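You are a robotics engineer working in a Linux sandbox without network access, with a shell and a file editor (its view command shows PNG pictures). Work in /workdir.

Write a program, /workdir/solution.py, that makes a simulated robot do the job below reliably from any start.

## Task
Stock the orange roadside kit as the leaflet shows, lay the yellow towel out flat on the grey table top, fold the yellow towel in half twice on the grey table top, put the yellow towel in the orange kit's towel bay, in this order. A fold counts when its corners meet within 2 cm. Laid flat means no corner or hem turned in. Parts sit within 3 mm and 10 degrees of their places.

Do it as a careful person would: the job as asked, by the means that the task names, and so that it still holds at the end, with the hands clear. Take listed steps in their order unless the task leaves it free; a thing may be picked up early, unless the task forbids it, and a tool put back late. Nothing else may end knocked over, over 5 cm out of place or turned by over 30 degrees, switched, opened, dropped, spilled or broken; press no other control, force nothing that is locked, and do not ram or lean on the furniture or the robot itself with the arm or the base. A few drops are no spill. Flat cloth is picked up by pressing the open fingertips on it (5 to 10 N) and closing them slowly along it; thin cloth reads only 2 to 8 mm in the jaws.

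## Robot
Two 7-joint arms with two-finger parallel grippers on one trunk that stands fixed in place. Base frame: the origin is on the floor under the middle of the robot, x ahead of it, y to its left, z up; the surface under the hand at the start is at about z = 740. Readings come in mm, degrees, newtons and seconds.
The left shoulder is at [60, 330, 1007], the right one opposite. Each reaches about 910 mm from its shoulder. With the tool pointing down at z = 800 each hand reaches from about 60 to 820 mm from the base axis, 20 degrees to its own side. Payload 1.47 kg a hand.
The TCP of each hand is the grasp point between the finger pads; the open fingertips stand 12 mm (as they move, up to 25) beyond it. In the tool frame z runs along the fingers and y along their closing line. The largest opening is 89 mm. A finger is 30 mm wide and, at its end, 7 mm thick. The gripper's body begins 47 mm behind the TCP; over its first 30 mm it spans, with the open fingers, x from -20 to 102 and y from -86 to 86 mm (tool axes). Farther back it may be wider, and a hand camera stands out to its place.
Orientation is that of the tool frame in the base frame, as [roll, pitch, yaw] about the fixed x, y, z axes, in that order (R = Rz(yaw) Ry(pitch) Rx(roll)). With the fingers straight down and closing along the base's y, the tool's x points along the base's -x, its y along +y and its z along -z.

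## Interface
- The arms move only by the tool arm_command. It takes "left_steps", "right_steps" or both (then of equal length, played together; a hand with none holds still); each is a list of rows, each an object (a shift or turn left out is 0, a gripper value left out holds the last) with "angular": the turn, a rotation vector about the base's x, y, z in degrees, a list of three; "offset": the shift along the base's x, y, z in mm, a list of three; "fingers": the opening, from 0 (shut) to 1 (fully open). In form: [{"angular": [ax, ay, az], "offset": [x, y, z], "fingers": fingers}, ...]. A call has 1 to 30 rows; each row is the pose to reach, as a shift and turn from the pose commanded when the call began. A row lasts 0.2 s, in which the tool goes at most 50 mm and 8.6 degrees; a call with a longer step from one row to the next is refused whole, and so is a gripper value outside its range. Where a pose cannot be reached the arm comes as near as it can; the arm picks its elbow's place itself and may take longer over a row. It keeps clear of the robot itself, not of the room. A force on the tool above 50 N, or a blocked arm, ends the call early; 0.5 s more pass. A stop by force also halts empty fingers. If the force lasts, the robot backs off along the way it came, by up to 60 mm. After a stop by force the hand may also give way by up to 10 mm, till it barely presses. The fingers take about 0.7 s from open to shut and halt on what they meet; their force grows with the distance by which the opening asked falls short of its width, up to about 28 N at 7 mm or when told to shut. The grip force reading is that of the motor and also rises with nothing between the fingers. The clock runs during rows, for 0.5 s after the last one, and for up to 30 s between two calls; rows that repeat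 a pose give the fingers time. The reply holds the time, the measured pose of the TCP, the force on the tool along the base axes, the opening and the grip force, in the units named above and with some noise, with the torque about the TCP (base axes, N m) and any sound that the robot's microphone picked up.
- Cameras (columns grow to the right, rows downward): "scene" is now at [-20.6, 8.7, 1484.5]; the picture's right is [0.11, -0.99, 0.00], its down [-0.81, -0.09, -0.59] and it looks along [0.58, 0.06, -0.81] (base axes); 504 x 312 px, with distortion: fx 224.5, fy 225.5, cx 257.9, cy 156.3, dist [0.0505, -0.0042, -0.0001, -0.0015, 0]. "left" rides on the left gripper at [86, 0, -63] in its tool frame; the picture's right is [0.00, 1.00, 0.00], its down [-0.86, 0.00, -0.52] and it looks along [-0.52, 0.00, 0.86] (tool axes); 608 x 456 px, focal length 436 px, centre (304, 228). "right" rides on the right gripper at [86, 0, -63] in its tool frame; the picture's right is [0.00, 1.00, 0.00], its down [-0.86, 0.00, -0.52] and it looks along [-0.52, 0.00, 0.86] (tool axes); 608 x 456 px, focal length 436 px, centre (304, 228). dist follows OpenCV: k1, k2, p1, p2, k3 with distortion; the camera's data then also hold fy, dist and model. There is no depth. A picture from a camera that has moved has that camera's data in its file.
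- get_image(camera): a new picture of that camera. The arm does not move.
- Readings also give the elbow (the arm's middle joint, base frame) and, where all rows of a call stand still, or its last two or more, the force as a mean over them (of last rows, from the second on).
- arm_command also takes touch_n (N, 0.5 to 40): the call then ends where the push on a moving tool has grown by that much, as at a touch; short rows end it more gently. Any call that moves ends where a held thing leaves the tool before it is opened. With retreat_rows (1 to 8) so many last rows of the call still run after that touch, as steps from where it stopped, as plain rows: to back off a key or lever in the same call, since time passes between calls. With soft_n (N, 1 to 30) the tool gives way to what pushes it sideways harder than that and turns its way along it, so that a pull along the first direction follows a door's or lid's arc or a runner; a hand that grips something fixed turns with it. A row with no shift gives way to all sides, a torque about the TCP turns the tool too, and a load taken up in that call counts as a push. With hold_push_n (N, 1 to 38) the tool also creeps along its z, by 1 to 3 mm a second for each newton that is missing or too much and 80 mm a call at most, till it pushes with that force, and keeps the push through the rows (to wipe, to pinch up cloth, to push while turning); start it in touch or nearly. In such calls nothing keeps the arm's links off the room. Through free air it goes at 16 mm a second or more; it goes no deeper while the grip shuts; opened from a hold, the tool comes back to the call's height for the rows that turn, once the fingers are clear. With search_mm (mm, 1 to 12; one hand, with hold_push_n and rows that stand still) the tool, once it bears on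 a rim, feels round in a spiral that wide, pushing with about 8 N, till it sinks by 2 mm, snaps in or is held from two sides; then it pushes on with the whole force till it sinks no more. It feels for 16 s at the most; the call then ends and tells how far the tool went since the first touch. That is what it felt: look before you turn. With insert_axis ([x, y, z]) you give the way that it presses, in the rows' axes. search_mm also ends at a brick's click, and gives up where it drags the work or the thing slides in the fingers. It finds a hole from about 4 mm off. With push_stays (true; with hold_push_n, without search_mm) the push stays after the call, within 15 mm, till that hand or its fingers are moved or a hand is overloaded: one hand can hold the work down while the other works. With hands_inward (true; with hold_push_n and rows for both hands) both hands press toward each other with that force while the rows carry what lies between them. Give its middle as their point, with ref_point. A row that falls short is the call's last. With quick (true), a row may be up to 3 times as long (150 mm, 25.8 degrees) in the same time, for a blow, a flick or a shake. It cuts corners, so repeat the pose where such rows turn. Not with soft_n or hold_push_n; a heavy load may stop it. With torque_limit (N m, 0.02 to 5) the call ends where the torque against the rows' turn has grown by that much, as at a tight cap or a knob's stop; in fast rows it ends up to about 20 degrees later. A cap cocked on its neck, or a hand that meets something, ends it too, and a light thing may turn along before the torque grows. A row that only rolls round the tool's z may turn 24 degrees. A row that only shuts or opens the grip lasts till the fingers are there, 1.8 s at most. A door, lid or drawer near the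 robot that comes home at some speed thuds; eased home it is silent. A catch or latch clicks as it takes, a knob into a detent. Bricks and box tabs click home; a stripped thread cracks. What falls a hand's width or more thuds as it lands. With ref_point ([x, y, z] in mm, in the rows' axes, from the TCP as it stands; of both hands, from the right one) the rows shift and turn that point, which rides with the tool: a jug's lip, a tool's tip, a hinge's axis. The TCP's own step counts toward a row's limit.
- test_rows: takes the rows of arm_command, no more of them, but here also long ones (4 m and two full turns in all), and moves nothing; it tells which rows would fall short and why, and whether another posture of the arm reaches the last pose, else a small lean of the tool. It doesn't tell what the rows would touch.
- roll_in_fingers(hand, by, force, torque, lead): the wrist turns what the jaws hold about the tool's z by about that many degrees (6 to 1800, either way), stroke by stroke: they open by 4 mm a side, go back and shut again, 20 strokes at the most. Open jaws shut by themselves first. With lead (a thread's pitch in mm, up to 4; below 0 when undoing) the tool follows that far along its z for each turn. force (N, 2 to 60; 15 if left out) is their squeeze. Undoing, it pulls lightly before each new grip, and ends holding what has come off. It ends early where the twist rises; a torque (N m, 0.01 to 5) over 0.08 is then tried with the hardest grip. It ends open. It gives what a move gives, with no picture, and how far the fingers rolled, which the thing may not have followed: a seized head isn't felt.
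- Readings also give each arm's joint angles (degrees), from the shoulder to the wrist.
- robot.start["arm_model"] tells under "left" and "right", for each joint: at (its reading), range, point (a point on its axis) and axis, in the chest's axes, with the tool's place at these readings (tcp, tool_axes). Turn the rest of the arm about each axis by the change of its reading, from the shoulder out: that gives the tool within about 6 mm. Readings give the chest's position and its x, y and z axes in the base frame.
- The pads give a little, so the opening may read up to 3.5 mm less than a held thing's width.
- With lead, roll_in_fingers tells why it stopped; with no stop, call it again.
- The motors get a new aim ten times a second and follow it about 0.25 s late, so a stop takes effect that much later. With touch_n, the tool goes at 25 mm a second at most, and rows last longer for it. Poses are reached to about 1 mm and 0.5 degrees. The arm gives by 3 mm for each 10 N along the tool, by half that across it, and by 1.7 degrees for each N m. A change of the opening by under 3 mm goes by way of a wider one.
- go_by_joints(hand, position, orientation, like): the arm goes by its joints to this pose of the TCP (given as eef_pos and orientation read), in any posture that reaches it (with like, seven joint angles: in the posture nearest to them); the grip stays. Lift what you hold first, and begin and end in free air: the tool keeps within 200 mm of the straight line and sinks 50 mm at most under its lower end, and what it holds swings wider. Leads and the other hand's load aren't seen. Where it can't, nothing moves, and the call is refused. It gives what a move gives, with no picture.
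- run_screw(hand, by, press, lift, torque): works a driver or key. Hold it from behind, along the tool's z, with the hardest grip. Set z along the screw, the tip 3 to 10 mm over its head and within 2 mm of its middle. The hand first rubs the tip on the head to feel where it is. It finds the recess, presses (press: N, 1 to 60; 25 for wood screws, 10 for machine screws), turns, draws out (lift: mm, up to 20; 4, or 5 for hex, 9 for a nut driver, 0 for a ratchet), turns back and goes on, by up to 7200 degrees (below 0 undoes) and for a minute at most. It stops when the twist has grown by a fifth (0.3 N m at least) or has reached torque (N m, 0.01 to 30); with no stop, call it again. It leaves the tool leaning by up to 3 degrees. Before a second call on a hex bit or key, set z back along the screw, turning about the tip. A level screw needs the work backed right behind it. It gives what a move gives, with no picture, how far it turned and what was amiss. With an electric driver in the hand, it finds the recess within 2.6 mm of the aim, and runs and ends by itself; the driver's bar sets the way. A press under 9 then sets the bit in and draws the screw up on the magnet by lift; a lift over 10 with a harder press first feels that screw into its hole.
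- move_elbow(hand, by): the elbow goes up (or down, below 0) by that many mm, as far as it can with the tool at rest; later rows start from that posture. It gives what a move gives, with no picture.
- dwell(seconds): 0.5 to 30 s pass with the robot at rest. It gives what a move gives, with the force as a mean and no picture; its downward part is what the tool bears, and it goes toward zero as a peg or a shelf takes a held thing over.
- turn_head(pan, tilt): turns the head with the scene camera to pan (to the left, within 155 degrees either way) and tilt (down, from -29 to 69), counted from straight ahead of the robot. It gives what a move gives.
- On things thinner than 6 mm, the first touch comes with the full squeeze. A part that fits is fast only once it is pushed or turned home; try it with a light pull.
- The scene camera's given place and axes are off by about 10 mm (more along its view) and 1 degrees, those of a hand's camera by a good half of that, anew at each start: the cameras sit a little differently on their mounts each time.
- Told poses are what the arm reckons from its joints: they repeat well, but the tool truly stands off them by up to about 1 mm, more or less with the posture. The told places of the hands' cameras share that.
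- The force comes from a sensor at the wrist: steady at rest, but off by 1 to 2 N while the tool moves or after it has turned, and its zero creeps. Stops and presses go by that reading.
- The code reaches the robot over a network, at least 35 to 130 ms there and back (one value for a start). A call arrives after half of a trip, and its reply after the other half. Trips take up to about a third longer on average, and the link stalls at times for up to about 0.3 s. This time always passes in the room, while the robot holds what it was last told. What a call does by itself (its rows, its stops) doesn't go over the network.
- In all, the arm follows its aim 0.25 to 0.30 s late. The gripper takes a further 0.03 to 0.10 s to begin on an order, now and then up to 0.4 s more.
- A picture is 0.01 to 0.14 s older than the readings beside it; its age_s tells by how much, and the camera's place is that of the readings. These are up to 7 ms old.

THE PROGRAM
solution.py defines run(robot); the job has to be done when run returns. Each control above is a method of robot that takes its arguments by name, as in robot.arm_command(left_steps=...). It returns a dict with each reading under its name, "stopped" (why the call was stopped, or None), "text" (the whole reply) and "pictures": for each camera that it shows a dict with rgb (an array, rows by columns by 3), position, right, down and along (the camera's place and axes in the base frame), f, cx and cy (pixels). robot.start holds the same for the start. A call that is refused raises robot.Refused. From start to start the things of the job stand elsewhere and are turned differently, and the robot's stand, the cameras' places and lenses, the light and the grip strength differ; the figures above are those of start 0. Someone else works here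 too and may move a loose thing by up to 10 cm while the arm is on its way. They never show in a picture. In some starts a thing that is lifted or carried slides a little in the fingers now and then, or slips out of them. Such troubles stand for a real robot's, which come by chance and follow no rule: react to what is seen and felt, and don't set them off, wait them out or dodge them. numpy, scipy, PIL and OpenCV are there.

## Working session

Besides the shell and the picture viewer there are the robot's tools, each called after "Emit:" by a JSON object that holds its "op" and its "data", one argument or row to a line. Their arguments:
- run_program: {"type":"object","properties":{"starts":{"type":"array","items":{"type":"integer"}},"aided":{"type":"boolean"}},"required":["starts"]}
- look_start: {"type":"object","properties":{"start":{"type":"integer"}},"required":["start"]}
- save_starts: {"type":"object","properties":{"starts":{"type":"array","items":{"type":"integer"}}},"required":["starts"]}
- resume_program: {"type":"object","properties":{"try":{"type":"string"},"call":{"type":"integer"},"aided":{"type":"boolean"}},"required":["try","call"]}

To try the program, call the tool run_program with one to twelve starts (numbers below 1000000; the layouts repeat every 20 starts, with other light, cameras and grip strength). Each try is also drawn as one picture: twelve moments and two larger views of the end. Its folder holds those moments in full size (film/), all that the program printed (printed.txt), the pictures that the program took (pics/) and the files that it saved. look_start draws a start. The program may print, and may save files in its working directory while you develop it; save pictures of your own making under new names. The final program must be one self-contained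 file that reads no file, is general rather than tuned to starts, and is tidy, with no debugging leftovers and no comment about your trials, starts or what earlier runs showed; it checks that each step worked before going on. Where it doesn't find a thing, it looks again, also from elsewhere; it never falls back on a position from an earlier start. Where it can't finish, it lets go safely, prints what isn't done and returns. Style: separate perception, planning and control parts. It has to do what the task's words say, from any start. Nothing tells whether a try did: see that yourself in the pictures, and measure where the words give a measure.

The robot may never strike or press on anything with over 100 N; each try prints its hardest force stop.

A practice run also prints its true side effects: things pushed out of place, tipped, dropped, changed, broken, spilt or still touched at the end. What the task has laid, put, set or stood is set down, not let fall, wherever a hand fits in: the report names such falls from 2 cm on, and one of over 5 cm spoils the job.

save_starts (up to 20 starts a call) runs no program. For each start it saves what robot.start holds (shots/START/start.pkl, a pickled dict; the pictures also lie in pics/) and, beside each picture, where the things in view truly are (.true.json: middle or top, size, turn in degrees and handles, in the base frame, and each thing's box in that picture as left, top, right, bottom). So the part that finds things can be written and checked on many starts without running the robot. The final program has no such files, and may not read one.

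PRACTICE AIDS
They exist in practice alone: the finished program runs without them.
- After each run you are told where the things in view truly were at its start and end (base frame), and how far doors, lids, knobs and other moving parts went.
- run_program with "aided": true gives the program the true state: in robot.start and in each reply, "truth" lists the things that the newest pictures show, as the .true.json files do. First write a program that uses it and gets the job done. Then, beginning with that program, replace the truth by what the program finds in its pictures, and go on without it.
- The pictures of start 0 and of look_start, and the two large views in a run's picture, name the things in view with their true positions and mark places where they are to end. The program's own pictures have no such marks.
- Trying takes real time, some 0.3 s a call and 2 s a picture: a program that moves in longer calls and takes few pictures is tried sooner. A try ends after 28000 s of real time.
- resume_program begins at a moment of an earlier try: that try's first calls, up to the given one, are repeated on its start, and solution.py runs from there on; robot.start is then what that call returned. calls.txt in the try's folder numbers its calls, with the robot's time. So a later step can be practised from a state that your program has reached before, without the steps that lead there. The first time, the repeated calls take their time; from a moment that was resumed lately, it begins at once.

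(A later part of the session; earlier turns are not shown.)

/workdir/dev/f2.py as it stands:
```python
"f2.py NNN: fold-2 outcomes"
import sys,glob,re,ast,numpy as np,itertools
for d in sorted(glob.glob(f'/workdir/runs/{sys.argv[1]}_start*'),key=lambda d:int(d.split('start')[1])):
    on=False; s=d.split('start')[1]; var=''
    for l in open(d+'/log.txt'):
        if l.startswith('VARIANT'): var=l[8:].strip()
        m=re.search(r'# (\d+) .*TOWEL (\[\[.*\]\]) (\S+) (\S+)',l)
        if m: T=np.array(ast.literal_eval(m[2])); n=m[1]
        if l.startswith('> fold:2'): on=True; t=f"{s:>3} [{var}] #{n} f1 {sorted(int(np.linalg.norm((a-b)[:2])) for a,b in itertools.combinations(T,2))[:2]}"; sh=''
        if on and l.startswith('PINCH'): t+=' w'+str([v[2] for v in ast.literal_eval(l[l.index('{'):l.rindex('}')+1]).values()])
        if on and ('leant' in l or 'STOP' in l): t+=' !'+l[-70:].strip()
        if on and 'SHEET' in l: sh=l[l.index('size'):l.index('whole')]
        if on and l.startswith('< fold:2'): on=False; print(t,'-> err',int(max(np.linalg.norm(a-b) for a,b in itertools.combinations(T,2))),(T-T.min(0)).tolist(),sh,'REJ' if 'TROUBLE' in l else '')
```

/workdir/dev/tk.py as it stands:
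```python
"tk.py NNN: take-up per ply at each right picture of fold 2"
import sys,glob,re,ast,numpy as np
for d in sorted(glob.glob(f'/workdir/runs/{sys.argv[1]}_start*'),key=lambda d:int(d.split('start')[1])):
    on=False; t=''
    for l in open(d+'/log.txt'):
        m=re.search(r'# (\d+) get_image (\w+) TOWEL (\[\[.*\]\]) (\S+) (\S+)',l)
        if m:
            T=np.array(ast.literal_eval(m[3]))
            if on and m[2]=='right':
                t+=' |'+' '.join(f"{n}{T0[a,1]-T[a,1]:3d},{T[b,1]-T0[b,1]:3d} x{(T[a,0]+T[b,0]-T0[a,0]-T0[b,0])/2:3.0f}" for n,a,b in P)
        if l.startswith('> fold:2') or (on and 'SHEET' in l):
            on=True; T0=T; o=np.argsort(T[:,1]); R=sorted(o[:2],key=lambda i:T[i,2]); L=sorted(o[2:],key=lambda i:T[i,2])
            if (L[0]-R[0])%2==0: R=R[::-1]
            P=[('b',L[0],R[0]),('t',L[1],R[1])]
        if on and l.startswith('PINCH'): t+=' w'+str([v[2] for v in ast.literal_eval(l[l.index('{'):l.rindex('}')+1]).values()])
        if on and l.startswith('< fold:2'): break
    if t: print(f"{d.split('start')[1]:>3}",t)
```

```bash
cd /workdir; python3 dev/f2.py 054; python3 dev/tk.py 054; python3 dev/cl.py 054 | cut -c1-260
```

```text
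  6 [16 37] #152 f1 [1, 2] w[3.2, 7.2] -> err 10 [[3, 3, 0], [0, 8, 0], [3, 5, 4], [7, 0, 1]] size[147.7 150.7] share 0.258 over 1.6 gaps[4.1 2.2 3.3 0.3]  
 10 [11 43] #152 f1 [5, 5] w[3.3, 5.9] -> err 32 [[20, 13, 0], [0, 23, 12], [8, 0, 0], [21, 2, 0]] size[155.3 154.5] share 0.271 over 7.3 gaps[ 6.1 11.9  6.1  8.9]  REJ
 26 [11 43] #139 f1 [3, 5] w[3.8, 7.3] -> err 34 [[0, 3, 0], [20, 30, 0], [2, 9, 9], [4, 0, 0]] size[146.8 151.5] share 0.256 over 2.0 gaps[5.  2.  3.1 0.9]  
 50 [11 43] #138 f1 [5, 5] w[3.1, 5.9] -> err 10 [[2, 8, 0], [0, 9, 3], [4, 0, 2], [7, 2, 0]] size[146.8 151.4] share 0.256 over 2.2 gaps[3.5 1.8 4.  2.1]  
 66 [16 37] #134 f1 [2, 4] w[3.2, 8.0] -> err 37 [[16, 2, 0], [0, 32, 0], [25, 11, 7], [20, 0, 1]] size[151.9 152.7] share 0.268 over 7.9 gaps[ 8.2 -0.1  2.8  8.6]  REJ
  6  |b 11, 11 x 22 t 12, 11 x 23 |b 16, 22 x 17 t 18, 23 x 17 w[3.2, 7.2]
 10  |b  9,  8 x 23 t 10, 10 x 24 |b 21, 24 x 12 t 23, 36 x  9 w[3.3, 5.9]
 15  |b  7, 11 x 24 t  9, 11 x 24 |b 18, 19 x 16 t 21, 18 x 16 w[4.3, 6.9]
 26  |b  6,  9 x 21 t  6, 11 x 22 |b 20, 19 x 11 t 19, 20 x 12 w[3.8, 7.3]
 50  |b  7,  7 x 22 t  8,  7 x 23 |b 20, 33 x  8 t 22, 35 x  9 w[3.1, 5.9]
 55  |b  6, 10 x 24 t  7, 10 x 24 |b 21, 42 x  6 t 22, 41 x  7 w[3.1, 5.5]
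 66  |b 13, 11 x 22 t 14, 12 x 22 |b 20, 20 x 16 t 35, 21 x 13 w[3.2, 8.0]
 70  |b  4,  3 x 27 t  3,  4 x 27 |b 23, 16 x  8 t 22, 19 x  7 w[2.7, 3.2] |b  2,  5 x 20 t  2,  5 x 21 |b 10, 19 x 12 t 11, 18 x 12 w[3.2, 6.5]
 75  |b  1,  2 x 34 t  0,  2 x 34 |b  5,  7 x 30 t 19, 16 x 22 w[2.7, 2.7] |b  7,  5 x 16 t  6,  4 x 16 |b  8,  6 x 16 t  9,  8 x 13 w[4.0, 2.7]
6: V16 p52(r2.4) D p52(l2.8,r2.4) S253F p52(l2.4,r2.4) S258 W FLAT@130 1.0 p50(l2.8,r3.2) F1 [-2,2][0,1] REACH#177 p37(l3.2,r7.2) F2 <11> dx7 dy8 dz4 p44(l4.4) [TIMEUP] 335.1s/1118
10: V11 p52(r3.0) D p52(l3.3,r2.2) S248F p52(l3.0,r3.3) S258 W FLAT@133 1.0 p50(l3.3,r3.0) F1 [2,5][-4,3] p43(l3.3,r5.9) F2 <32> dx21 dy23 dz12 [the corners of a fold do not meet] V16 p52(l6.3) [TIMEUP] 335.1s/1073
15: V16 p52(r3.2) D p52(l2.8,r3.2) S258F p52(l3.2,r2.8) S255 p52(l2.4,r2.8) S256 FLAT@143 1.0 p50(l3.2,r3.2) F1 [-1,4][1,4] p37(l4.3,r6.9) [TIMEUP] 338.9s/1029
26: V11 p52(r3.1) D p52(l3.1,r2.8) S239F p52(l2.4,r3.1) S255 FLAT@120 1.0 p50(l3.1,r3.1) F1 [2,5][-2,-3] p43(l3.8,r7.3) F2 <34> dx20 dy30 dz9 p44(l5.2) F2 <24> dx8 dy22 dz7 [the towel does not lie folded in its bay] V16 [TIMEUP] 336.3s/984
30: V16 p52(r2.9) D p52(l2.9,r6.5) S267F p52(l2.3,r2.3) S210 p52(l2.3,r2.9) S256F p52(l2.3,r2.3) S259 W FLAT@190 1.0 [TIMEUP] 336.6s/1006
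35: V11 p52(r2.7) D p52(l10.5,r2.7) S326F p52(r2.7) D p52(l2.3,r10.1) S187F p52(l2.7,r3.1) S263 FLAT@176 1.0 p50(l2.3,r3.1) [TIMEUP] 336.3s/1029
46: V16 p52(r2.9) D p52(l6.5,r3.1) S240F p52(l3.1,r2.9) S255 p52(l2.9,r2.9) S255 W FLAT@163 0.98 p50(l2.9,r2.9) [TIMEUP] 335.1s/907
50: V11 p52(r2.8) D p52(l3.1,r2.4) S266F p52(l2.8,r2.8) S256 FLAT@119 1.0 p50(l3.1,r2.8) F1 [-3,4][-3,4] p43(l3.1,r5.9) F2 <10> dx7 dy9 dz3 p44(l5.2) ST <7> dx4 dy6 dz4 314.6s/940
55: V11 p52(r2.4) D p52(l2.9,r2.9) S253F p52(l3.1,r2.9) S258 p52(l2.4,r3.1) S278 W FLAT@154 1.0 p50(l2.9,r2.9) F1 [0,6][1,2] p43(l3.1,r5.5) [TIMEUP] 335.2s/956
66: V16 p52(r3.2) D p52(l2.9,r3.2) S235F p52(l2.4,r2.9) S259 FLAT@115 1.0 p50(l2.9,r3.2) F1 [0,4][-1,-2] p37(l3.2,r8.0) F2 <38> dx25 dy32 dz7 [the corners of a fold do not meet] V11 p52(l2.9) D [TIMEUP] 340.2s/1051
70: V11 p52(r2.7) D p52(l2.7,r2.7) S256F p52(l2.4,r2.7) S255 FLAT@118 1.0 p50(l2.7,r2.7) F1 [9,1][-2,-2] p43(l2.7,r3.2)! p43(l3.2,r6.5) [TIMEUP] 335.2s/1012
75: V16 p52(r3.1) D p52(l3.1,r3.1) S250F p52(l2.7,r2.3) S250 FLAT@117 1.0 p50(l2.7,r2.3) F1 [12,3][0,-1] p37(l2.7,r2.7)! p37(l4.0,r2.7)! [TIMEUP] 335.7s/922
```

```bash
cd /workdir && ls && wc -l src/*.py
```

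```text
dev
pics
runs
shots
solution.py
src
start0
   133 src/a_head.py
   218 src/b_camera.py
   117 src/c1_scene.py
   277 src/c2_parts.py
   212 src/d1_towelsee.py
    89 src/d2_bench.py
    92 src/e_reach.py
    64 src/f0_bench.py
   156 src/f1_partplan.py
   210 src/f2_towelplan.py
   206 src/g_rig.py
   210 src/h_stock.py
   240 src/i_towel.py
    57 src/j_job.py
  2281 total
```

```bash
cd /workdir && cat src/a_head.py src/f2_towelplan.py
```

```text
"""Stock the roadside kit, then spread, fold and stow the towel.

The file has four parts: geometry, perception (pictures to poses), planning
(poses to hand poses, no robot calls) and control (robot calls and the job).
Lengths are in mm, angles in degrees, forces in N, all in the base frame.
"""
import functools
import itertools
import math
from dataclasses import dataclass, field, replace

import cv2
import numpy as np
from scipy import ndimage, optimize
from scipy.spatial.transform import Rotation

TABLE_Z = 740.0
HANDS = ("left", "right")
UP = np.array([0.0, 0.0, 1.0])


# =============================================================================
# Geometry
# =============================================================================

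def norm(v):
    return float(np.linalg.norm(v))


def unit(v):
    v = np.asarray(v, float)
    return v / max(norm(v), 1e-9)


def wrap(angle, period=360.0):
    return (angle + period / 2) % period - period / 2


def heading(v):
    return math.degrees(math.atan2(v[1], v[0]))


def along(angle):
    return np.array([math.cos(math.radians(angle)), math.sin(math.radians(angle))])


def across(v):
    return np.array([-v[1], v[0]])


def at_height(xy, z):
    return np.array([xy[0], xy[1], z], float)


def angle_between(a, b):
    return math.degrees(math.acos(np.clip(unit(a) @ unit(b), -1, 1)))


def turn(rotvec):
    return Rotation.from_rotvec(np.array(rotvec, float), degrees=True).as_matrix()


def rotvec_of(matrix):
    return Rotation.from_matrix(matrix).as_rotvec(degrees=True)


def turn_onto(a, b):
    """The shortest rotation that takes direction a to direction b."""
    axis = np.cross(a, b)
    if norm(axis) < 1e-9:
        axis = np.cross(a, [1.0, 0.3, 0.1])
    return turn(unit(axis) * angle_between(a, b))


@dataclass(frozen=True)
class Box:
    """A level rectangle, and the frame that it spans."""
    centre: np.ndarray
    yaw: float
    size: np.ndarray = (0.0, 0.0)

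    @property
    def axes(self):
        return np.array([along(self.yaw), along(self.yaw + 90)])

    @property
    def corners(self):
        return self.apply(np.array([(-1, -1), (1, -1), (1, 1), (-1, 1)]) * self.size / 2)

    def apply(self, points):
        return np.asarray(points, float) @ self.axes + self.centre

    def local(self, points):
        return (np.asarray(points, float)[..., :2] - self.centre) @ self.axes.T


def grid_over(box, step):
    ticks = [np.linspace(-side / 2, side / 2, 2 * round(side / step / 2) + 1) for side in box.size]
    return box.apply(list(itertools.product(*ticks)))


def outside_by(polygon, xy):
    """Distance from a polygon's outline, negative inside."""
    return -cv2.pointPolygonTest(np.float32(polygon), (float(xy[0]), float(xy[1])), True)


@dataclass(frozen=True)
class Pose:
    p: np.ndarray
    R: np.ndarray

    def shifted(self, offset):
        return Pose(self.p + offset, self.R)

    def raised(self, z):
        return Pose(at_height(self.p, z), self.R)

    def apply(self, points):
        return np.asarray(points, float) @ self.R.T + self.p

    def local(self, points):
        return (np.asarray(points, float) - self.p) @ self.R


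def tool_axes(yaw, tilt=0.0):
    """Fingers down with the camera on the side `yaw`; `tilt` swings the fingers to that side."""
    return turn([0, 0, yaw]) @ turn([0, -tilt, 0]) @ np.diag([1.0, -1.0, -1.0])


def tool_yaw(R):
    return math.degrees(math.atan2(R[0, 1], -R[1, 1]))


# =============================================================================
# Planning: the towel
# =============================================================================

@dataclass(frozen=True)
class Pinch:
    """The openings through which pressed fingertips gather cloth, and the widths of a good grip."""
    openings: tuple
    widths: tuple


@dataclass(frozen=True)
class Grip:
    spot: np.ndarray
    yaw: float


CORNER_PINCH = Pinch((52, 39, 26, 13), (1.3, 18.0))
HEM_PINCH = Pinch((50, 37, 25, 12), (1.4, 3.6))
CREASE_PINCH = Pinch((48, 36, 24, 12), (1.4, 9.0))
ARCH_PINCH = Pinch((42, 32, 22, 12), (3.7, 9.0))
CREASE_SCOOP = Pinch((44, 33, 22, 12), (2.2, 12.0))
PINCH_PUSH, WIPE_PUSH, WIPE_OPENING = 10.0, 3.0, 12.0
ARCHING_DRAW = 12.0

# A stroke is a list of (way along the table, height of the TCP above it, lean of the wrist along the way).
LAY = ((-150, 290, 0), (-120, 258, 0), (-70, 238, 0), (40, 115, 0), (96, 50, 0), (86, 34, 0), (104, 34, 0))
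FIRST_FOLD = ((-120, 170, 0), (-95, 140, 0), (-40, 122, 0), (65, 33, 35))
SECOND_FOLD = ((-240, 155, 0), (-227, 132, 0), (-160, 118, 10), (-95, 90, 30), (-48, 55, 42), (0, 32, 42))
ASIDE = ((-110, 440, 0), (-110, 380, 0), (100, 34, 0))
STOW = ((-170, 60, 30), (-60, 60, 30), (66, 40, 30))


def stroke(grips, origin, way, points, slack=25.0, splay=0.0):
    """Hand poses for a stroke; the grips give each hand's offset from the line and its yaw, `splay` parts the wrists."""
    return {hand: [leaned(hand, Pose(at_height(origin + grip.spot + along(way) * run, TABLE_Z + height),
                                     turn(at_height(along(way + 90) * lean, 0)) @ tool_axes(grip.yaw, -splay * lean)), slack)
                   for run, height, lean in points]
            for hand, grip in grips.items()}


def hanging_path(grips, middle, way):
    """Hand poses that lift two grips and swing them side by side, to where a laying stroke begins."""
    frame, hang = grip_frame(grips), middle + along(way) * LAY[0][0]
    paths = {hand: [] for hand in grips}
    for share, height in ((0, 110), (0.33, 220), (0.67, 300), (1, 335)):
        stage = Box(frame.centre + (hang - frame.centre) * share, frame.yaw * (1 - share))
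        for hand, grip in in_frame(grips, frame).items():
            pose = Pose(at_height(stage.apply(grip.spot), TABLE_Z + height), tool_axes(stage.yaw + grip.yaw))
            paths[hand].append(leaned(hand, pose))
    return paths


def aside_path(hand, grip, sheet, bench):
    """Hand poses that lift the whole towel by one grip, and trail it down along the freest lane of the table."""
    taken = np.r_[sheet.outline[:, 1], bench.tray.corners[:, 1], [part.centre[1] for part in bench.parts]]
    lane = max(np.arange(bench.board.centre[1], bench.tray.corners[:, 1].min(), 10),
               key=lambda y: min(np.abs(taken - y).min(), 70) - abs(y - bench.middle[1]) / 12)
    lift = stroke({hand: Grip(sheet.box.centre, grip.yaw)}, 0.0, 0, ((0, 200, 0), (0, ASIDE[0][1], 0)))
    return lift[hand] + stroke({hand: Grip(np.array([bench.middle[0], lane]), 0)}, 0.0, 0, ASIDE)[hand]


def first_fold_path(grips, bench):
    return stroke(grips, bench.middle, 0, FIRST_FOLD)


def second_fold_path(grips, bench):
    """The hands are too close to lean for reach, so the stroke runs where both arms reach all of it."""
    def ease(paths):
        arms = [posture(hand, pose) for hand in HANDS for pose in paths[hand]]
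        return min(min(arm.slack, 4 * (172 - abs(arm.roll)), 45) for arm in arms) - paths["left"][-1].p[1] / 10

    ends = itertools.product(bench.front + np.array([120, 100]),
                             np.arange(bench.board.corners[:, 1].max() + 170, bench.tray.corners[:, 1].min(), 5))
    return max((stroke(grips, np.array(end), 90, SECOND_FOLD, -math.inf, 0.14) for end in ends), key=ease)


def abreast(grips, span):
    return {hand: Grip(np.array([0.0, SIDE[hand] * span / 2]), grip.yaw) for hand, grip in grips.items()}


def in_frame(grips, box):
    return {hand: Grip(box.local(grip.spot), grip.yaw - box.yaw) for hand, grip in grips.items()}


def apart(grips):
    return cv2.intersectConvexConvex(*(footprint(grip.spot, grip.yaw) for grip in grips.values()))[0] == 0


def can_pinch(hand, grip, bench, opening=52.0):
    pose = Pose(at_height(grip.spot, TABLE_Z + 25), tool_axes(grip.yaw))
    tips = Box(grip.spot, grip.yaw, np.array([36.0, opening + 20])).corners
    return (posture(hand, pose).slack > 6 and abs(wrist_roll(hand, grip.spot, grip.yaw)) < 165
            and np.ptp(bench.floor(tips)) < 1 and tips[:, 0].min() > bench.front - 8
            and clearance(pose, hand_boxes(opening), bench.obstacles()) > 5)


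def can_hang(grips, bench):
    """Whether the wrists can roll far enough to bring the hands side by side."""
    for (hand, grip), run in itertools.product(grips.items(), (-150, 150)):
        swing = wrap(azimuth(hand, bench.middle + [run, 120 * SIDE[hand]]) - azimuth(hand, grip.spot))
        if abs(wrist_roll(hand, grip.spot, grip.yaw) - grip_frame(grips).yaw - swing) > 168:
            return False
    return True


def corner_grips(corner, body):
    """Both ways to pinch a corner: along the edge that runs with `body` if it is square, else along its middle."""
    if 62 < corner.angle < 118 and corner.runs.min() > 35:
        side = along(heading(corner.inward) + 45 * np.sign(across(corner.inward) @ body))
        spot = corner.tip + side * 36 + across(side) * 18 * np.sign(across(side) @ corner.inward)
        spot = spot + corner.inward * (corner.bluntness - 20 if 20 < corner.bluntness < 99 else 0)
    else:
        side = body if angle_between(corner.inward, body) < 40 else corner.inward
        spot = corner.tip + corner.inward * 12 + side * 22
    return [Grip(spot, wrap(heading(side) + way)) for way in (90, -90)]


def hem_likeness(sheet, right, left, drawn):
    """How much two corners look like the ends of one hem, with the cloth on one side of them.

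    A hem trails behind a corner that has just been `drawn` from one spot to another.
    """
    length, line = norm(left.tip - right.tip), unit(left.tip - right.tip)
    beside = (sheet.outline - right.tip) @ across(line)
    score = np.interp(length, (0, 255, 280, 308, 330), (0, 65, 100, 100, 30)) - 0.6 * min(beside.max(), -beside.min())
    for corner, toward in ((right, line), (left, -line)):
        astray = min(angle_between(edge, toward) for edge in corner.edges)
        score += np.clip(corner.merit, -15, 80) * np.interp(astray, (12, 35), (1.0, 0.5))
        if drawn and norm(corner.tip - drawn[1]) < 65:
            score += np.interp(angle_between(toward, drawn[0] - drawn[1]), (22, 52), (100, 25))
    return score


def spreading_grips(sheet, bench, tried, drawn):
    """The pair of grips that promises to open the towel most; a pair round a middle already `tried` counts for less."""
    choices = []
    for right, left in itertools.permutations(sheet.corners, 2):
        line = unit(left.tip - right.tip)
        skew = abs(wrap(heading(line) - 90))
        if skew > 100:
            continue
        body = across(line) * np.sign((sheet.outline.mean(axis=0) - right.tip) @ across(line))
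        likeness = hem_likeness(sheet, right, left, drawn) - 0.1 * skew
        for pair in itertools.product(corner_grips(left, body), corner_grips(right, body)):
            grips = dict(zip(HANDS, pair))
            repeats = sum(norm(grip_frame(grips).centre - middle) < 45 for middle in tried)
            awkward = sum(max(abs(wrist_roll(hand, grip.spot, grip.yaw)) - 135, 0) / 3
                          - 3 * SIDE[hand] * along(grip.yaw) @ line for hand, grip in grips.items())
            choices.append((likeness - 35 * repeats - awkward, grips))
    for score, grips in sorted(choices, key=lambda choice: -choice[0]):
        if apart(grips) and can_hang(grips, bench) and all(can_pinch(hand, grip, bench) for hand, grip in grips.items()):
            return score, grips
    return -math.inf, None


def drawing_grips(sheet, bench, tried):
    """For a heap: a hand, its grip on the best corner, and that grip drawn out to a corner of the work space."""
    choices = []
    for corner, hand in itertools.product(sheet.corners, HANDS):
        outward = min((50 * SIDE[hand], 130 * SIDE[hand]), key=lambda way: corner.inward @ along(way))
        swing = wrap(outward - heading(-corner.inward))
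        for grip in corner_grips(corner, corner.edges[0]) + corner_grips(corner, corner.edges[1]):
            goal = Grip(Box(bench.middle + along(outward) * 210, swing).apply(grip.spot - corner.tip), grip.yaw + swing)
            if can_pinch(hand, grip, bench) and can_pinch(hand, goal, bench):
                repeats = sum(norm(grip.spot - spot) < 45 for spot in tried)
                awkward = abs(swing) / 4 + abs(wrap(grip.yaw - 90 * SIDE[hand])) / 30
                gain = norm(goal.spot - sheet.box.centre) - norm(grip.spot - sheet.box.centre)
                choices.append((corner.merit + min(gain, 60) - 35 * repeats - awkward, hand, grip, goal))
    return max(choices, key=lambda choice: choice[0])[1:] if choices else None


def wiping_grips(sheet, index, axis, bench):
    """The hand that wipes along a hem into a corner, both hands' first grips, and the wiper's last spot."""
    tip, gap = sheet.box.corners[index], sheet.gaps[index]
    inward = (-np.sign(sheet.box.local(tip))[:, None] * sheet.box.axes)[[axis, 1 - axis]]
    first, last, hold = tip + np.array([(1.5 * gap + 48, 14 + gap / 3), (11, 13), (262, 24)]) @ inward
    leftward = np.array([0, 1] if axis else [np.sign(tip[1]), 0])
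    wiper = "left" if (first - hold) @ leftward > 0 else "right"
    way = heading(inward[0])
    for yaw in sorted((way + 90, way - 90), key=lambda yaw: abs(wrap(yaw))) + [way + 180]:
        for hold_yaw in (way, way + 90, way - 90):
            grips = {wiper: Grip(first, yaw), OTHER[wiper]: Grip(hold, hold_yaw)}
            if (apart(grips) and can_pinch(wiper, Grip(last, yaw), bench, WIPE_OPENING)
                    and all(can_pinch(hand, grip, bench, WIPE_OPENING) for hand, grip in grips.items())):
                return wiper, grips, last
    return None


def grip_frame(grips):
    """The frame whose y runs from the right grip to the left one."""
    right, left = grips["right"].spot, grips["left"].spot
    return Box((right + left) / 2, wrap(heading(left - right) - 90))


def first_fold_grips(box):
    return {hand: Grip(box.apply([0, SIDE[hand] * (box.size[1] / 2 - 16)]), box.yaw + 90 * SIDE[hand]) for hand in HANDS}


def second_fold_grips(box):
    """Left on the crease and right on the hems, as near together as the backs of the hands allow."""
    near = 20 - box.size[0] / 2
    return {"left": Grip(box.apply([near + 125, 0]), box.yaw), "right": Grip(box.apply([near, 0]), box.yaw + 180)}


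def scoop_grip(box):
    """One finger on the folded towel, the other on the table beyond its crease."""
    return {"left": Grip(box.apply([0, box.size[1] / 2 - 6]), box.yaw)}
```

```bash
cd /workdir && cat src/i_towel.py src/j_job.py
```

```text
# =============================================================================
# Control: the towel
# =============================================================================

class Folder:
    """Spreads, folds and stows the towel."""

    def __init__(self, rig, bench):
        self.rig, self.bench = rig, replace(bench, towel=None)

    def look(self, hand, centre, yaw, tilt, distance, z=CLOTH_Z):
        self.rig.travel({hand: viewing(at_height(centre, TABLE_Z), yaw, tilt, distance)}, FULL_OPENING, rest=2)
        return find_towel(self.rig.picture(hand), z)

    def look_at_all(self, centre, distance=480.0, z=CLOTH_Z):
        """The whole outline, sought from other places if it is not where it was left."""
        self.rig.park("right")
        for _ in range(3):
            sheet = self.look("left", centre, 0, 31, distance, z)
            if sheet and sheet.whole:
                return sheet
            if not sheet:
                self.rig.park("left")
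            seen = sheet or find_towel(self.rig.picture("scene"))
            centre, distance = seen.box.centre - [25, 0] if seen else self.bench.middle, 520.0
        if not sheet:
            raise Trouble("the towel is not in sight")
        return sheet

    def hover(self, grips, opening):
        def above(height, apart=0.0):
            return {hand: leaned(hand, Pose(at_height(grip.spot + apart * SIDE[hand], self.bench.floor(grip.spot) + height),
                                            tool_axes(grip.yaw)), 5) for hand, grip in grips.items()}

        close = len(grips) == 2 and grips["left"].spot[1] - grips["right"].spot[1] < 200
        self.rig.travel(above(170, np.array([0.0, 110.0])) if close else above(130), opening)
        if close:
            self.rig.move(above(110))
        self.rig.move(above(tip_length(opening) + 10), speed=28, rest=3)
        self.rig.tare(grips)

    def press(self, hands, opening, push):
        """Set the fingertips down from just above the cloth, until both bear about the same."""
        rig = self.rig
        rig.glide({hand: rig.aim[hand].shifted(-8 * UP) for hand in hands})
        rig.fingers(hands, [opening] * 3, hold_push_n=rig.push_reading(hands, push))
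        for _ in range(4):
            if all(abs(rig.rocking(hand)) < 0.06 and rig.force(hand)[2] > 0.6 * push for hand in hands):
                break
            rig.bear(hands, opening, push, rows=2)

    def gather(self, hands, how):
        """Push up a ridge, clamp it and lift it a little; tells if all grips are good."""
        rig = self.rig
        self.press(hands, how.openings[0], PINCH_PUSH)
        for opening in how.openings[1:]:
            rig.bear(hands, opening, PINCH_PUSH)
        rig.fingers(hands, [0])
        rig.glide({hand: rig.aim[hand].shifted(17 * UP) for hand in hands}, speed=10)
        return all(how.widths[0] < rig.width(hand) < how.widths[1] for hand in hands)

    def pinch(self, grips, how):
        self.hover(grips, how.openings[0])
        return self.gather(grips, how)

    def pinch_strip(self, grips):
        """The left hand pinches the crease and draws it away from the hems, which arches both plies for the right."""
        rig, draw = self.rig, at_height(ARCHING_DRAW * along(grips["left"].yaw), 0)
        self.hover(grips, CREASE_PINCH.openings[0])
        if not self.gather(["left"], CREASE_PINCH):
            return False
        rig.move({hand: rig.aim[hand].shifted(draw) for hand in HANDS}, speed=7)
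        rig.fingers(["right"], ARCH_PINCH.openings[:1])
        return self.gather(["right"], ARCH_PINCH)

    def unpinch(self, hands, drift=(0.0, 0.0)):
        """Set a ridge down and spread it out with the fingertips, which meanwhile drift to one side."""
        rig = self.rig
        rig.glide({hand: Pose(at_height(rig.aim[hand].p, self.bench.floor(rig.aim[hand].p) + 36),
                              tool_axes(tool_yaw(rig.aim[hand].R))) for hand in hands}, speed=10, rest=3)
        rig.tare(hands)
        rig.glide({hand: rig.aim[hand].shifted(-7 * UP) for hand in hands})
        rig.fingers(hands, [10])
        rig.bear(hands, 10, 8, rows=2)
        for opening in (28, 46, 58):
            rig.bear(hands, opening, 8, drift=at_height(drift, 0) / 3)
        rig.glide({hand: leaned(hand, rig.aim[hand].raised(TABLE_Z + 140)) for hand in hands}, speed=25)

    def part_hands(self):
        aim = self.rig.aim
        self.rig.glide({hand: leaned(hand, aim[hand].shifted([0, 90 * SIDE[hand], 0]).raised(TABLE_Z + 180))
                        if aim[hand].p[2] < TABLE_Z + 180 else aim[hand] for hand in HANDS})

    def release(self, hands, opening):
        """Open, and draw the fingers off the cloth along their own length, the hands parting a little."""
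        rig = self.rig
        rig.fingers(hands, [opening])
        middle = np.mean([rig.aim[hand].p for hand in hands], axis=0)
        paths = {}
        for hand in hands:
            aim, outward = rig.aim[hand], unit(rig.aim[hand].p - middle)
            paths[hand] = [aim.shifted(8 * outward - 62 * aim.R[:, 2]),
                           Pose(at_height(aim.p + 25 * outward, TABLE_Z + 150), tool_axes(tool_yaw(aim.R)))]
        rig.glide({hand: [leaned(hand, pose, 5) for pose in path] for hand, path in paths.items()}, speed=22)

    def put_down(self):
        """Lower whatever cloth the hands hold onto the table and let go of it."""
        rig = self.rig
        holding = [hand for hand in HANDS if 0.6 < rig.width(hand) < 18]
        if len(holding) == 1:
            rig.park(OTHER[holding[0]])
        if holding:
            middle = np.mean([rig.pose(hand).p[:2] for hand in holding], axis=0)
            grips = {hand: Grip(rig.pose(hand).p[:2] - middle, tool_yaw(rig.pose(hand).R)) for hand in holding}
            height = max(rig.pose(holding[0]).p[2] - TABLE_Z, 120)
            rig.glide(stroke(grips, self.bench.middle, 0, ((-80, height, 0), (30, 45, 0))), speed=25)
            self.release(holding, 50)

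    def move_aside(self):
        """Take the towel off whatever it may cover."""
        sheet = self.look_at_all(self.bench.middle)
        hand, grip, _ = drawing_grips(sheet, self.bench, []) or (None, None, None)
        if not hand:
            raise Trouble("no corner of the towel is within reach")
        self.rig.park(OTHER[hand])
        if self.pinch({hand: grip}, CORNER_PINCH):
            self.rig.move({hand: aside_path(hand, grip, sheet, self.bench)}, speed=18)
        self.unpinch([hand])

    def draw_out(self, hand, grip, goal):
        """Draw a corner out of a heap; gives from where to where."""
        self.rig.park(OTHER[hand])
        if not self.pinch({hand: grip}, CORNER_PINCH):
            return None
        self.rig.move(stroke({hand: goal}, 0.0, 0, ((0, 55, 0),)), speed=25)
        self.unpinch([hand])
        return grip.spot, goal.spot

    def relay(self, sheet, grips, turn_over):
        """Hang the towel from two grips, draw it taut, and trail it onto the table; gives where the grips end."""
        rig, middle = self.rig, self.bench.middle
        if not self.pinch(grips, CORNER_PINCH):
            self.unpinch(HANDS)
            return grip_frame(grips).centre
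        way = 180.0 * ((grip_frame(grips).local(sheet.outline.mean(axis=0))[0] > 0) != turn_over)
        rig.move(hanging_path(grips, middle, way), speed=30, rest=2)
        slack = 340 - norm(rig.aim["left"].p - rig.aim["right"].p)
        rig.glide({hand: rig.aim[hand].shifted([0, SIDE[hand] * slack / 2, 0]) for hand in HANDS}, speed=4, touch_n=2.0)
        if min(rig.width(hand) for hand in HANDS) < 0.6:
            raise Trouble("the towel slipped out of a hand")
        taut = abreast(in_frame(grips, grip_frame(grips)), norm(rig.aim["left"].p - rig.aim["right"].p) - 5)
        rig.move(stroke(taut, middle, way, LAY), speed=25)
        self.unpinch(HANDS, along(way) * 36)
        return middle + along(way) * LAY[-1][0]

    def wipe(self, hand, grips, last):
        """Stroke along a hem with light fingertips while the other hand holds its far end down."""
        rig = self.rig
        self.hover(grips, WIPE_OPENING)
        self.press([OTHER[hand]], WIPE_OPENING, 12)
        self.press([hand], WIPE_OPENING, WIPE_PUSH)
        rig.shift(hand, at_height(last - grips[hand].spot, 0), speed=7, hold_push_n=rig.push_reading([hand], WIPE_PUSH))
        rig.glide({hand: leaned(hand, rig.aim[hand].raised(TABLE_Z + 130)) for hand in HANDS}, speed=25)
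        self.part_hands()

    def smooth(self, sheet):
        """Wipe out the flaws of an open towel, each twice at most; gives the towel as it then lies."""
        wiped = []
        while lies_open(sheet):
            plans = {index: wiping_grips(sheet, index, axis, self.bench) for index, axis in sheet.flaws.items()}
            index = next((index for index in plans if plans[index] and wiped.count(index) < 2), None)
            if index is None:
                break
            self.wipe(*plans[index])
            wiped.append(index)
            sheet = self.look_at_all(self.bench.middle)
        return sheet

    def spread(self):
        """Hang and lay the towel until it is flat; it is turned over where a flap may be tucked under."""
        tried, turn_over, drawn = [], True, None
        for _ in range(12):
            sheet = self.smooth(self.look_at_all(self.bench.middle))
            if lies_flat(sheet):
                return sheet
            turn_over = turn_over or (lies_open(sheet) and bool(sheet.flaws))
            score, grips = spreading_grips(sheet, self.bench, tried[-2:], drawn)
            drawing = drawing_grips(sheet, self.bench, tried[-2:])
            if drawing and (not grips or (sheet.share < 0.45 and score < 100 and not drawn)):
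                tried, turn_over, drawn = tried + [drawing[1].spot], True, self.draw_out(*drawing)
            elif grips:
                tried = tried[-1:] * (sheet.share < 0.45) + [self.relay(sheet, grips, turn_over)]
                turn_over, drawn = False, None
            else:
                raise Trouble("no corner of the towel is within reach")
            self.part_hands()
        raise Trouble("the towel does not lie flat")

    def take(self, sheet, folds, plan_grips, pinch):
        """Pinch a towel that lies tidily with so many folds; gives it as last seen, and the grips."""
        for _ in range(4):
            grips = plan_grips(sheet.box)
            if not all(can_pinch(hand, grip, self.bench) for hand, grip in grips.items()):
                raise Trouble("the towel lies where it cannot be pinched")
            if pinch(grips):
                return sheet, grips
            self.unpinch(grips)
            self.part_hands()
            sheet = self.look_at_all(sheet.box.centre)
            if not (lies_folded(sheet, folds) if folds else lies_flat(sheet)):
                raise Trouble("a pinch has rumpled the towel")
        raise Trouble("the towel could not be pinched")

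    def fold(self, sheet, folds):
        """Pinch both ends of the middle line, lift until the halves hang together, and lay them down."""
        rig = self.rig
        plan_grips, pinch, plan_path = {1: (first_fold_grips, functools.partial(self.pinch, how=HEM_PINCH), first_fold_path),
                                        2: (second_fold_grips, self.pinch_strip, second_fold_path)}[folds]
        sheet, grips = self.take(sheet, folds - 1, plan_grips, pinch)
        paths = plan_path(in_frame(grips, sheet.box), self.bench)
        rig.move({hand: [rig.aim[hand].raised(path[0].p[2]), path[0]] for hand, path in paths.items()}, speed=25, rest=2)
        rig.move({hand: path[1:] for hand, path in paths.items()}, speed=20)
        self.release(HANDS, 22)
        self.part_hands()
        sheet = self.look_at_all(np.mean([pose.p for path in paths.values() for pose in path[-3:]], axis=0), 430)
        if not lies_folded(sheet, folds):
            raise Trouble("the corners of a fold do not meet")
        return sheet

    def stow(self, sheet):
        """Scoop up the last crease and draw the towel over the rim into its bay."""
        bay = self.bench.bay
        self.take(sheet, 2, scoop_grip, functools.partial(self.pinch, how=CREASE_SCOOP))
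        self.rig.move(stroke({"left": Grip(np.zeros(2), bay.yaw)}, bay.apply([-6, 0]), bay.yaw + 90, STOW), speed=20)
        self.release(["left"], 22)
        sheet = self.look_at_all(bay.centre, 380, CLOTH_Z + 6)
        if not lies_folded(sheet, 2) or max(outside_by(bay.corners, point) for point in sheet.outline) > 3:
            raise Trouble("the towel does not lie folded in its bay")


# =============================================================================
# Control: the job
# =============================================================================

STEPS = ("stock the kit", "lay the towel out flat", "fold the towel twice", "put the towel in its bay")


class Job:
    """Takes the steps in their order, and starts over from a new survey when one has not worked."""

    def __init__(self, robot):
        self.rig = Rig(robot)
        self.surveyor = Surveyor(self.rig)
        self.folder = None
        self.done = 0

    def attempt(self):
        bench, empty = self.surveyor.survey()
        self.folder, self.done = Folder(self.rig, bench), 0
        while empty:
            if Stocker(self.rig, bench).stock(empty) == empty:
                self.folder.move_aside()
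                raise Trouble(f"no {empty[0].name} is in sight and within reach")
            bench, still_empty = self.surveyor.survey()
            if len(still_empty) >= len(empty):
                raise Trouble("a part does not sit in its hole")
            self.folder, empty = Folder(self.rig, bench), still_empty
        self.done = 1
        sheet = self.folder.spread()
        self.done = 2
        sheet = self.folder.fold(self.folder.fold(sheet, 1), 2)
        self.done = 3
        self.folder.stow(sheet)
        self.done = 4

    def clear_hands(self):
        if self.folder:
            self.folder.put_down()
        for hand in HANDS:
            self.rig.park(hand)


def run(robot):
    job, setbacks = Job(robot), []
    for _ in range(16):
        try:
            job.attempt()
        except (Trouble, robot.Refused) as trouble:
            setbacks.append(str(trouble))
            print(f"Setback: {trouble}.")
        job.clear_hands()
        if job.done == len(STEPS):
            print("The job is done.")
            return
        if setbacks[-5:].count(setbacks[-1]) == 5:
            break
    print(f"Not done: {', '.join(STEPS[job.done:])}.")
```

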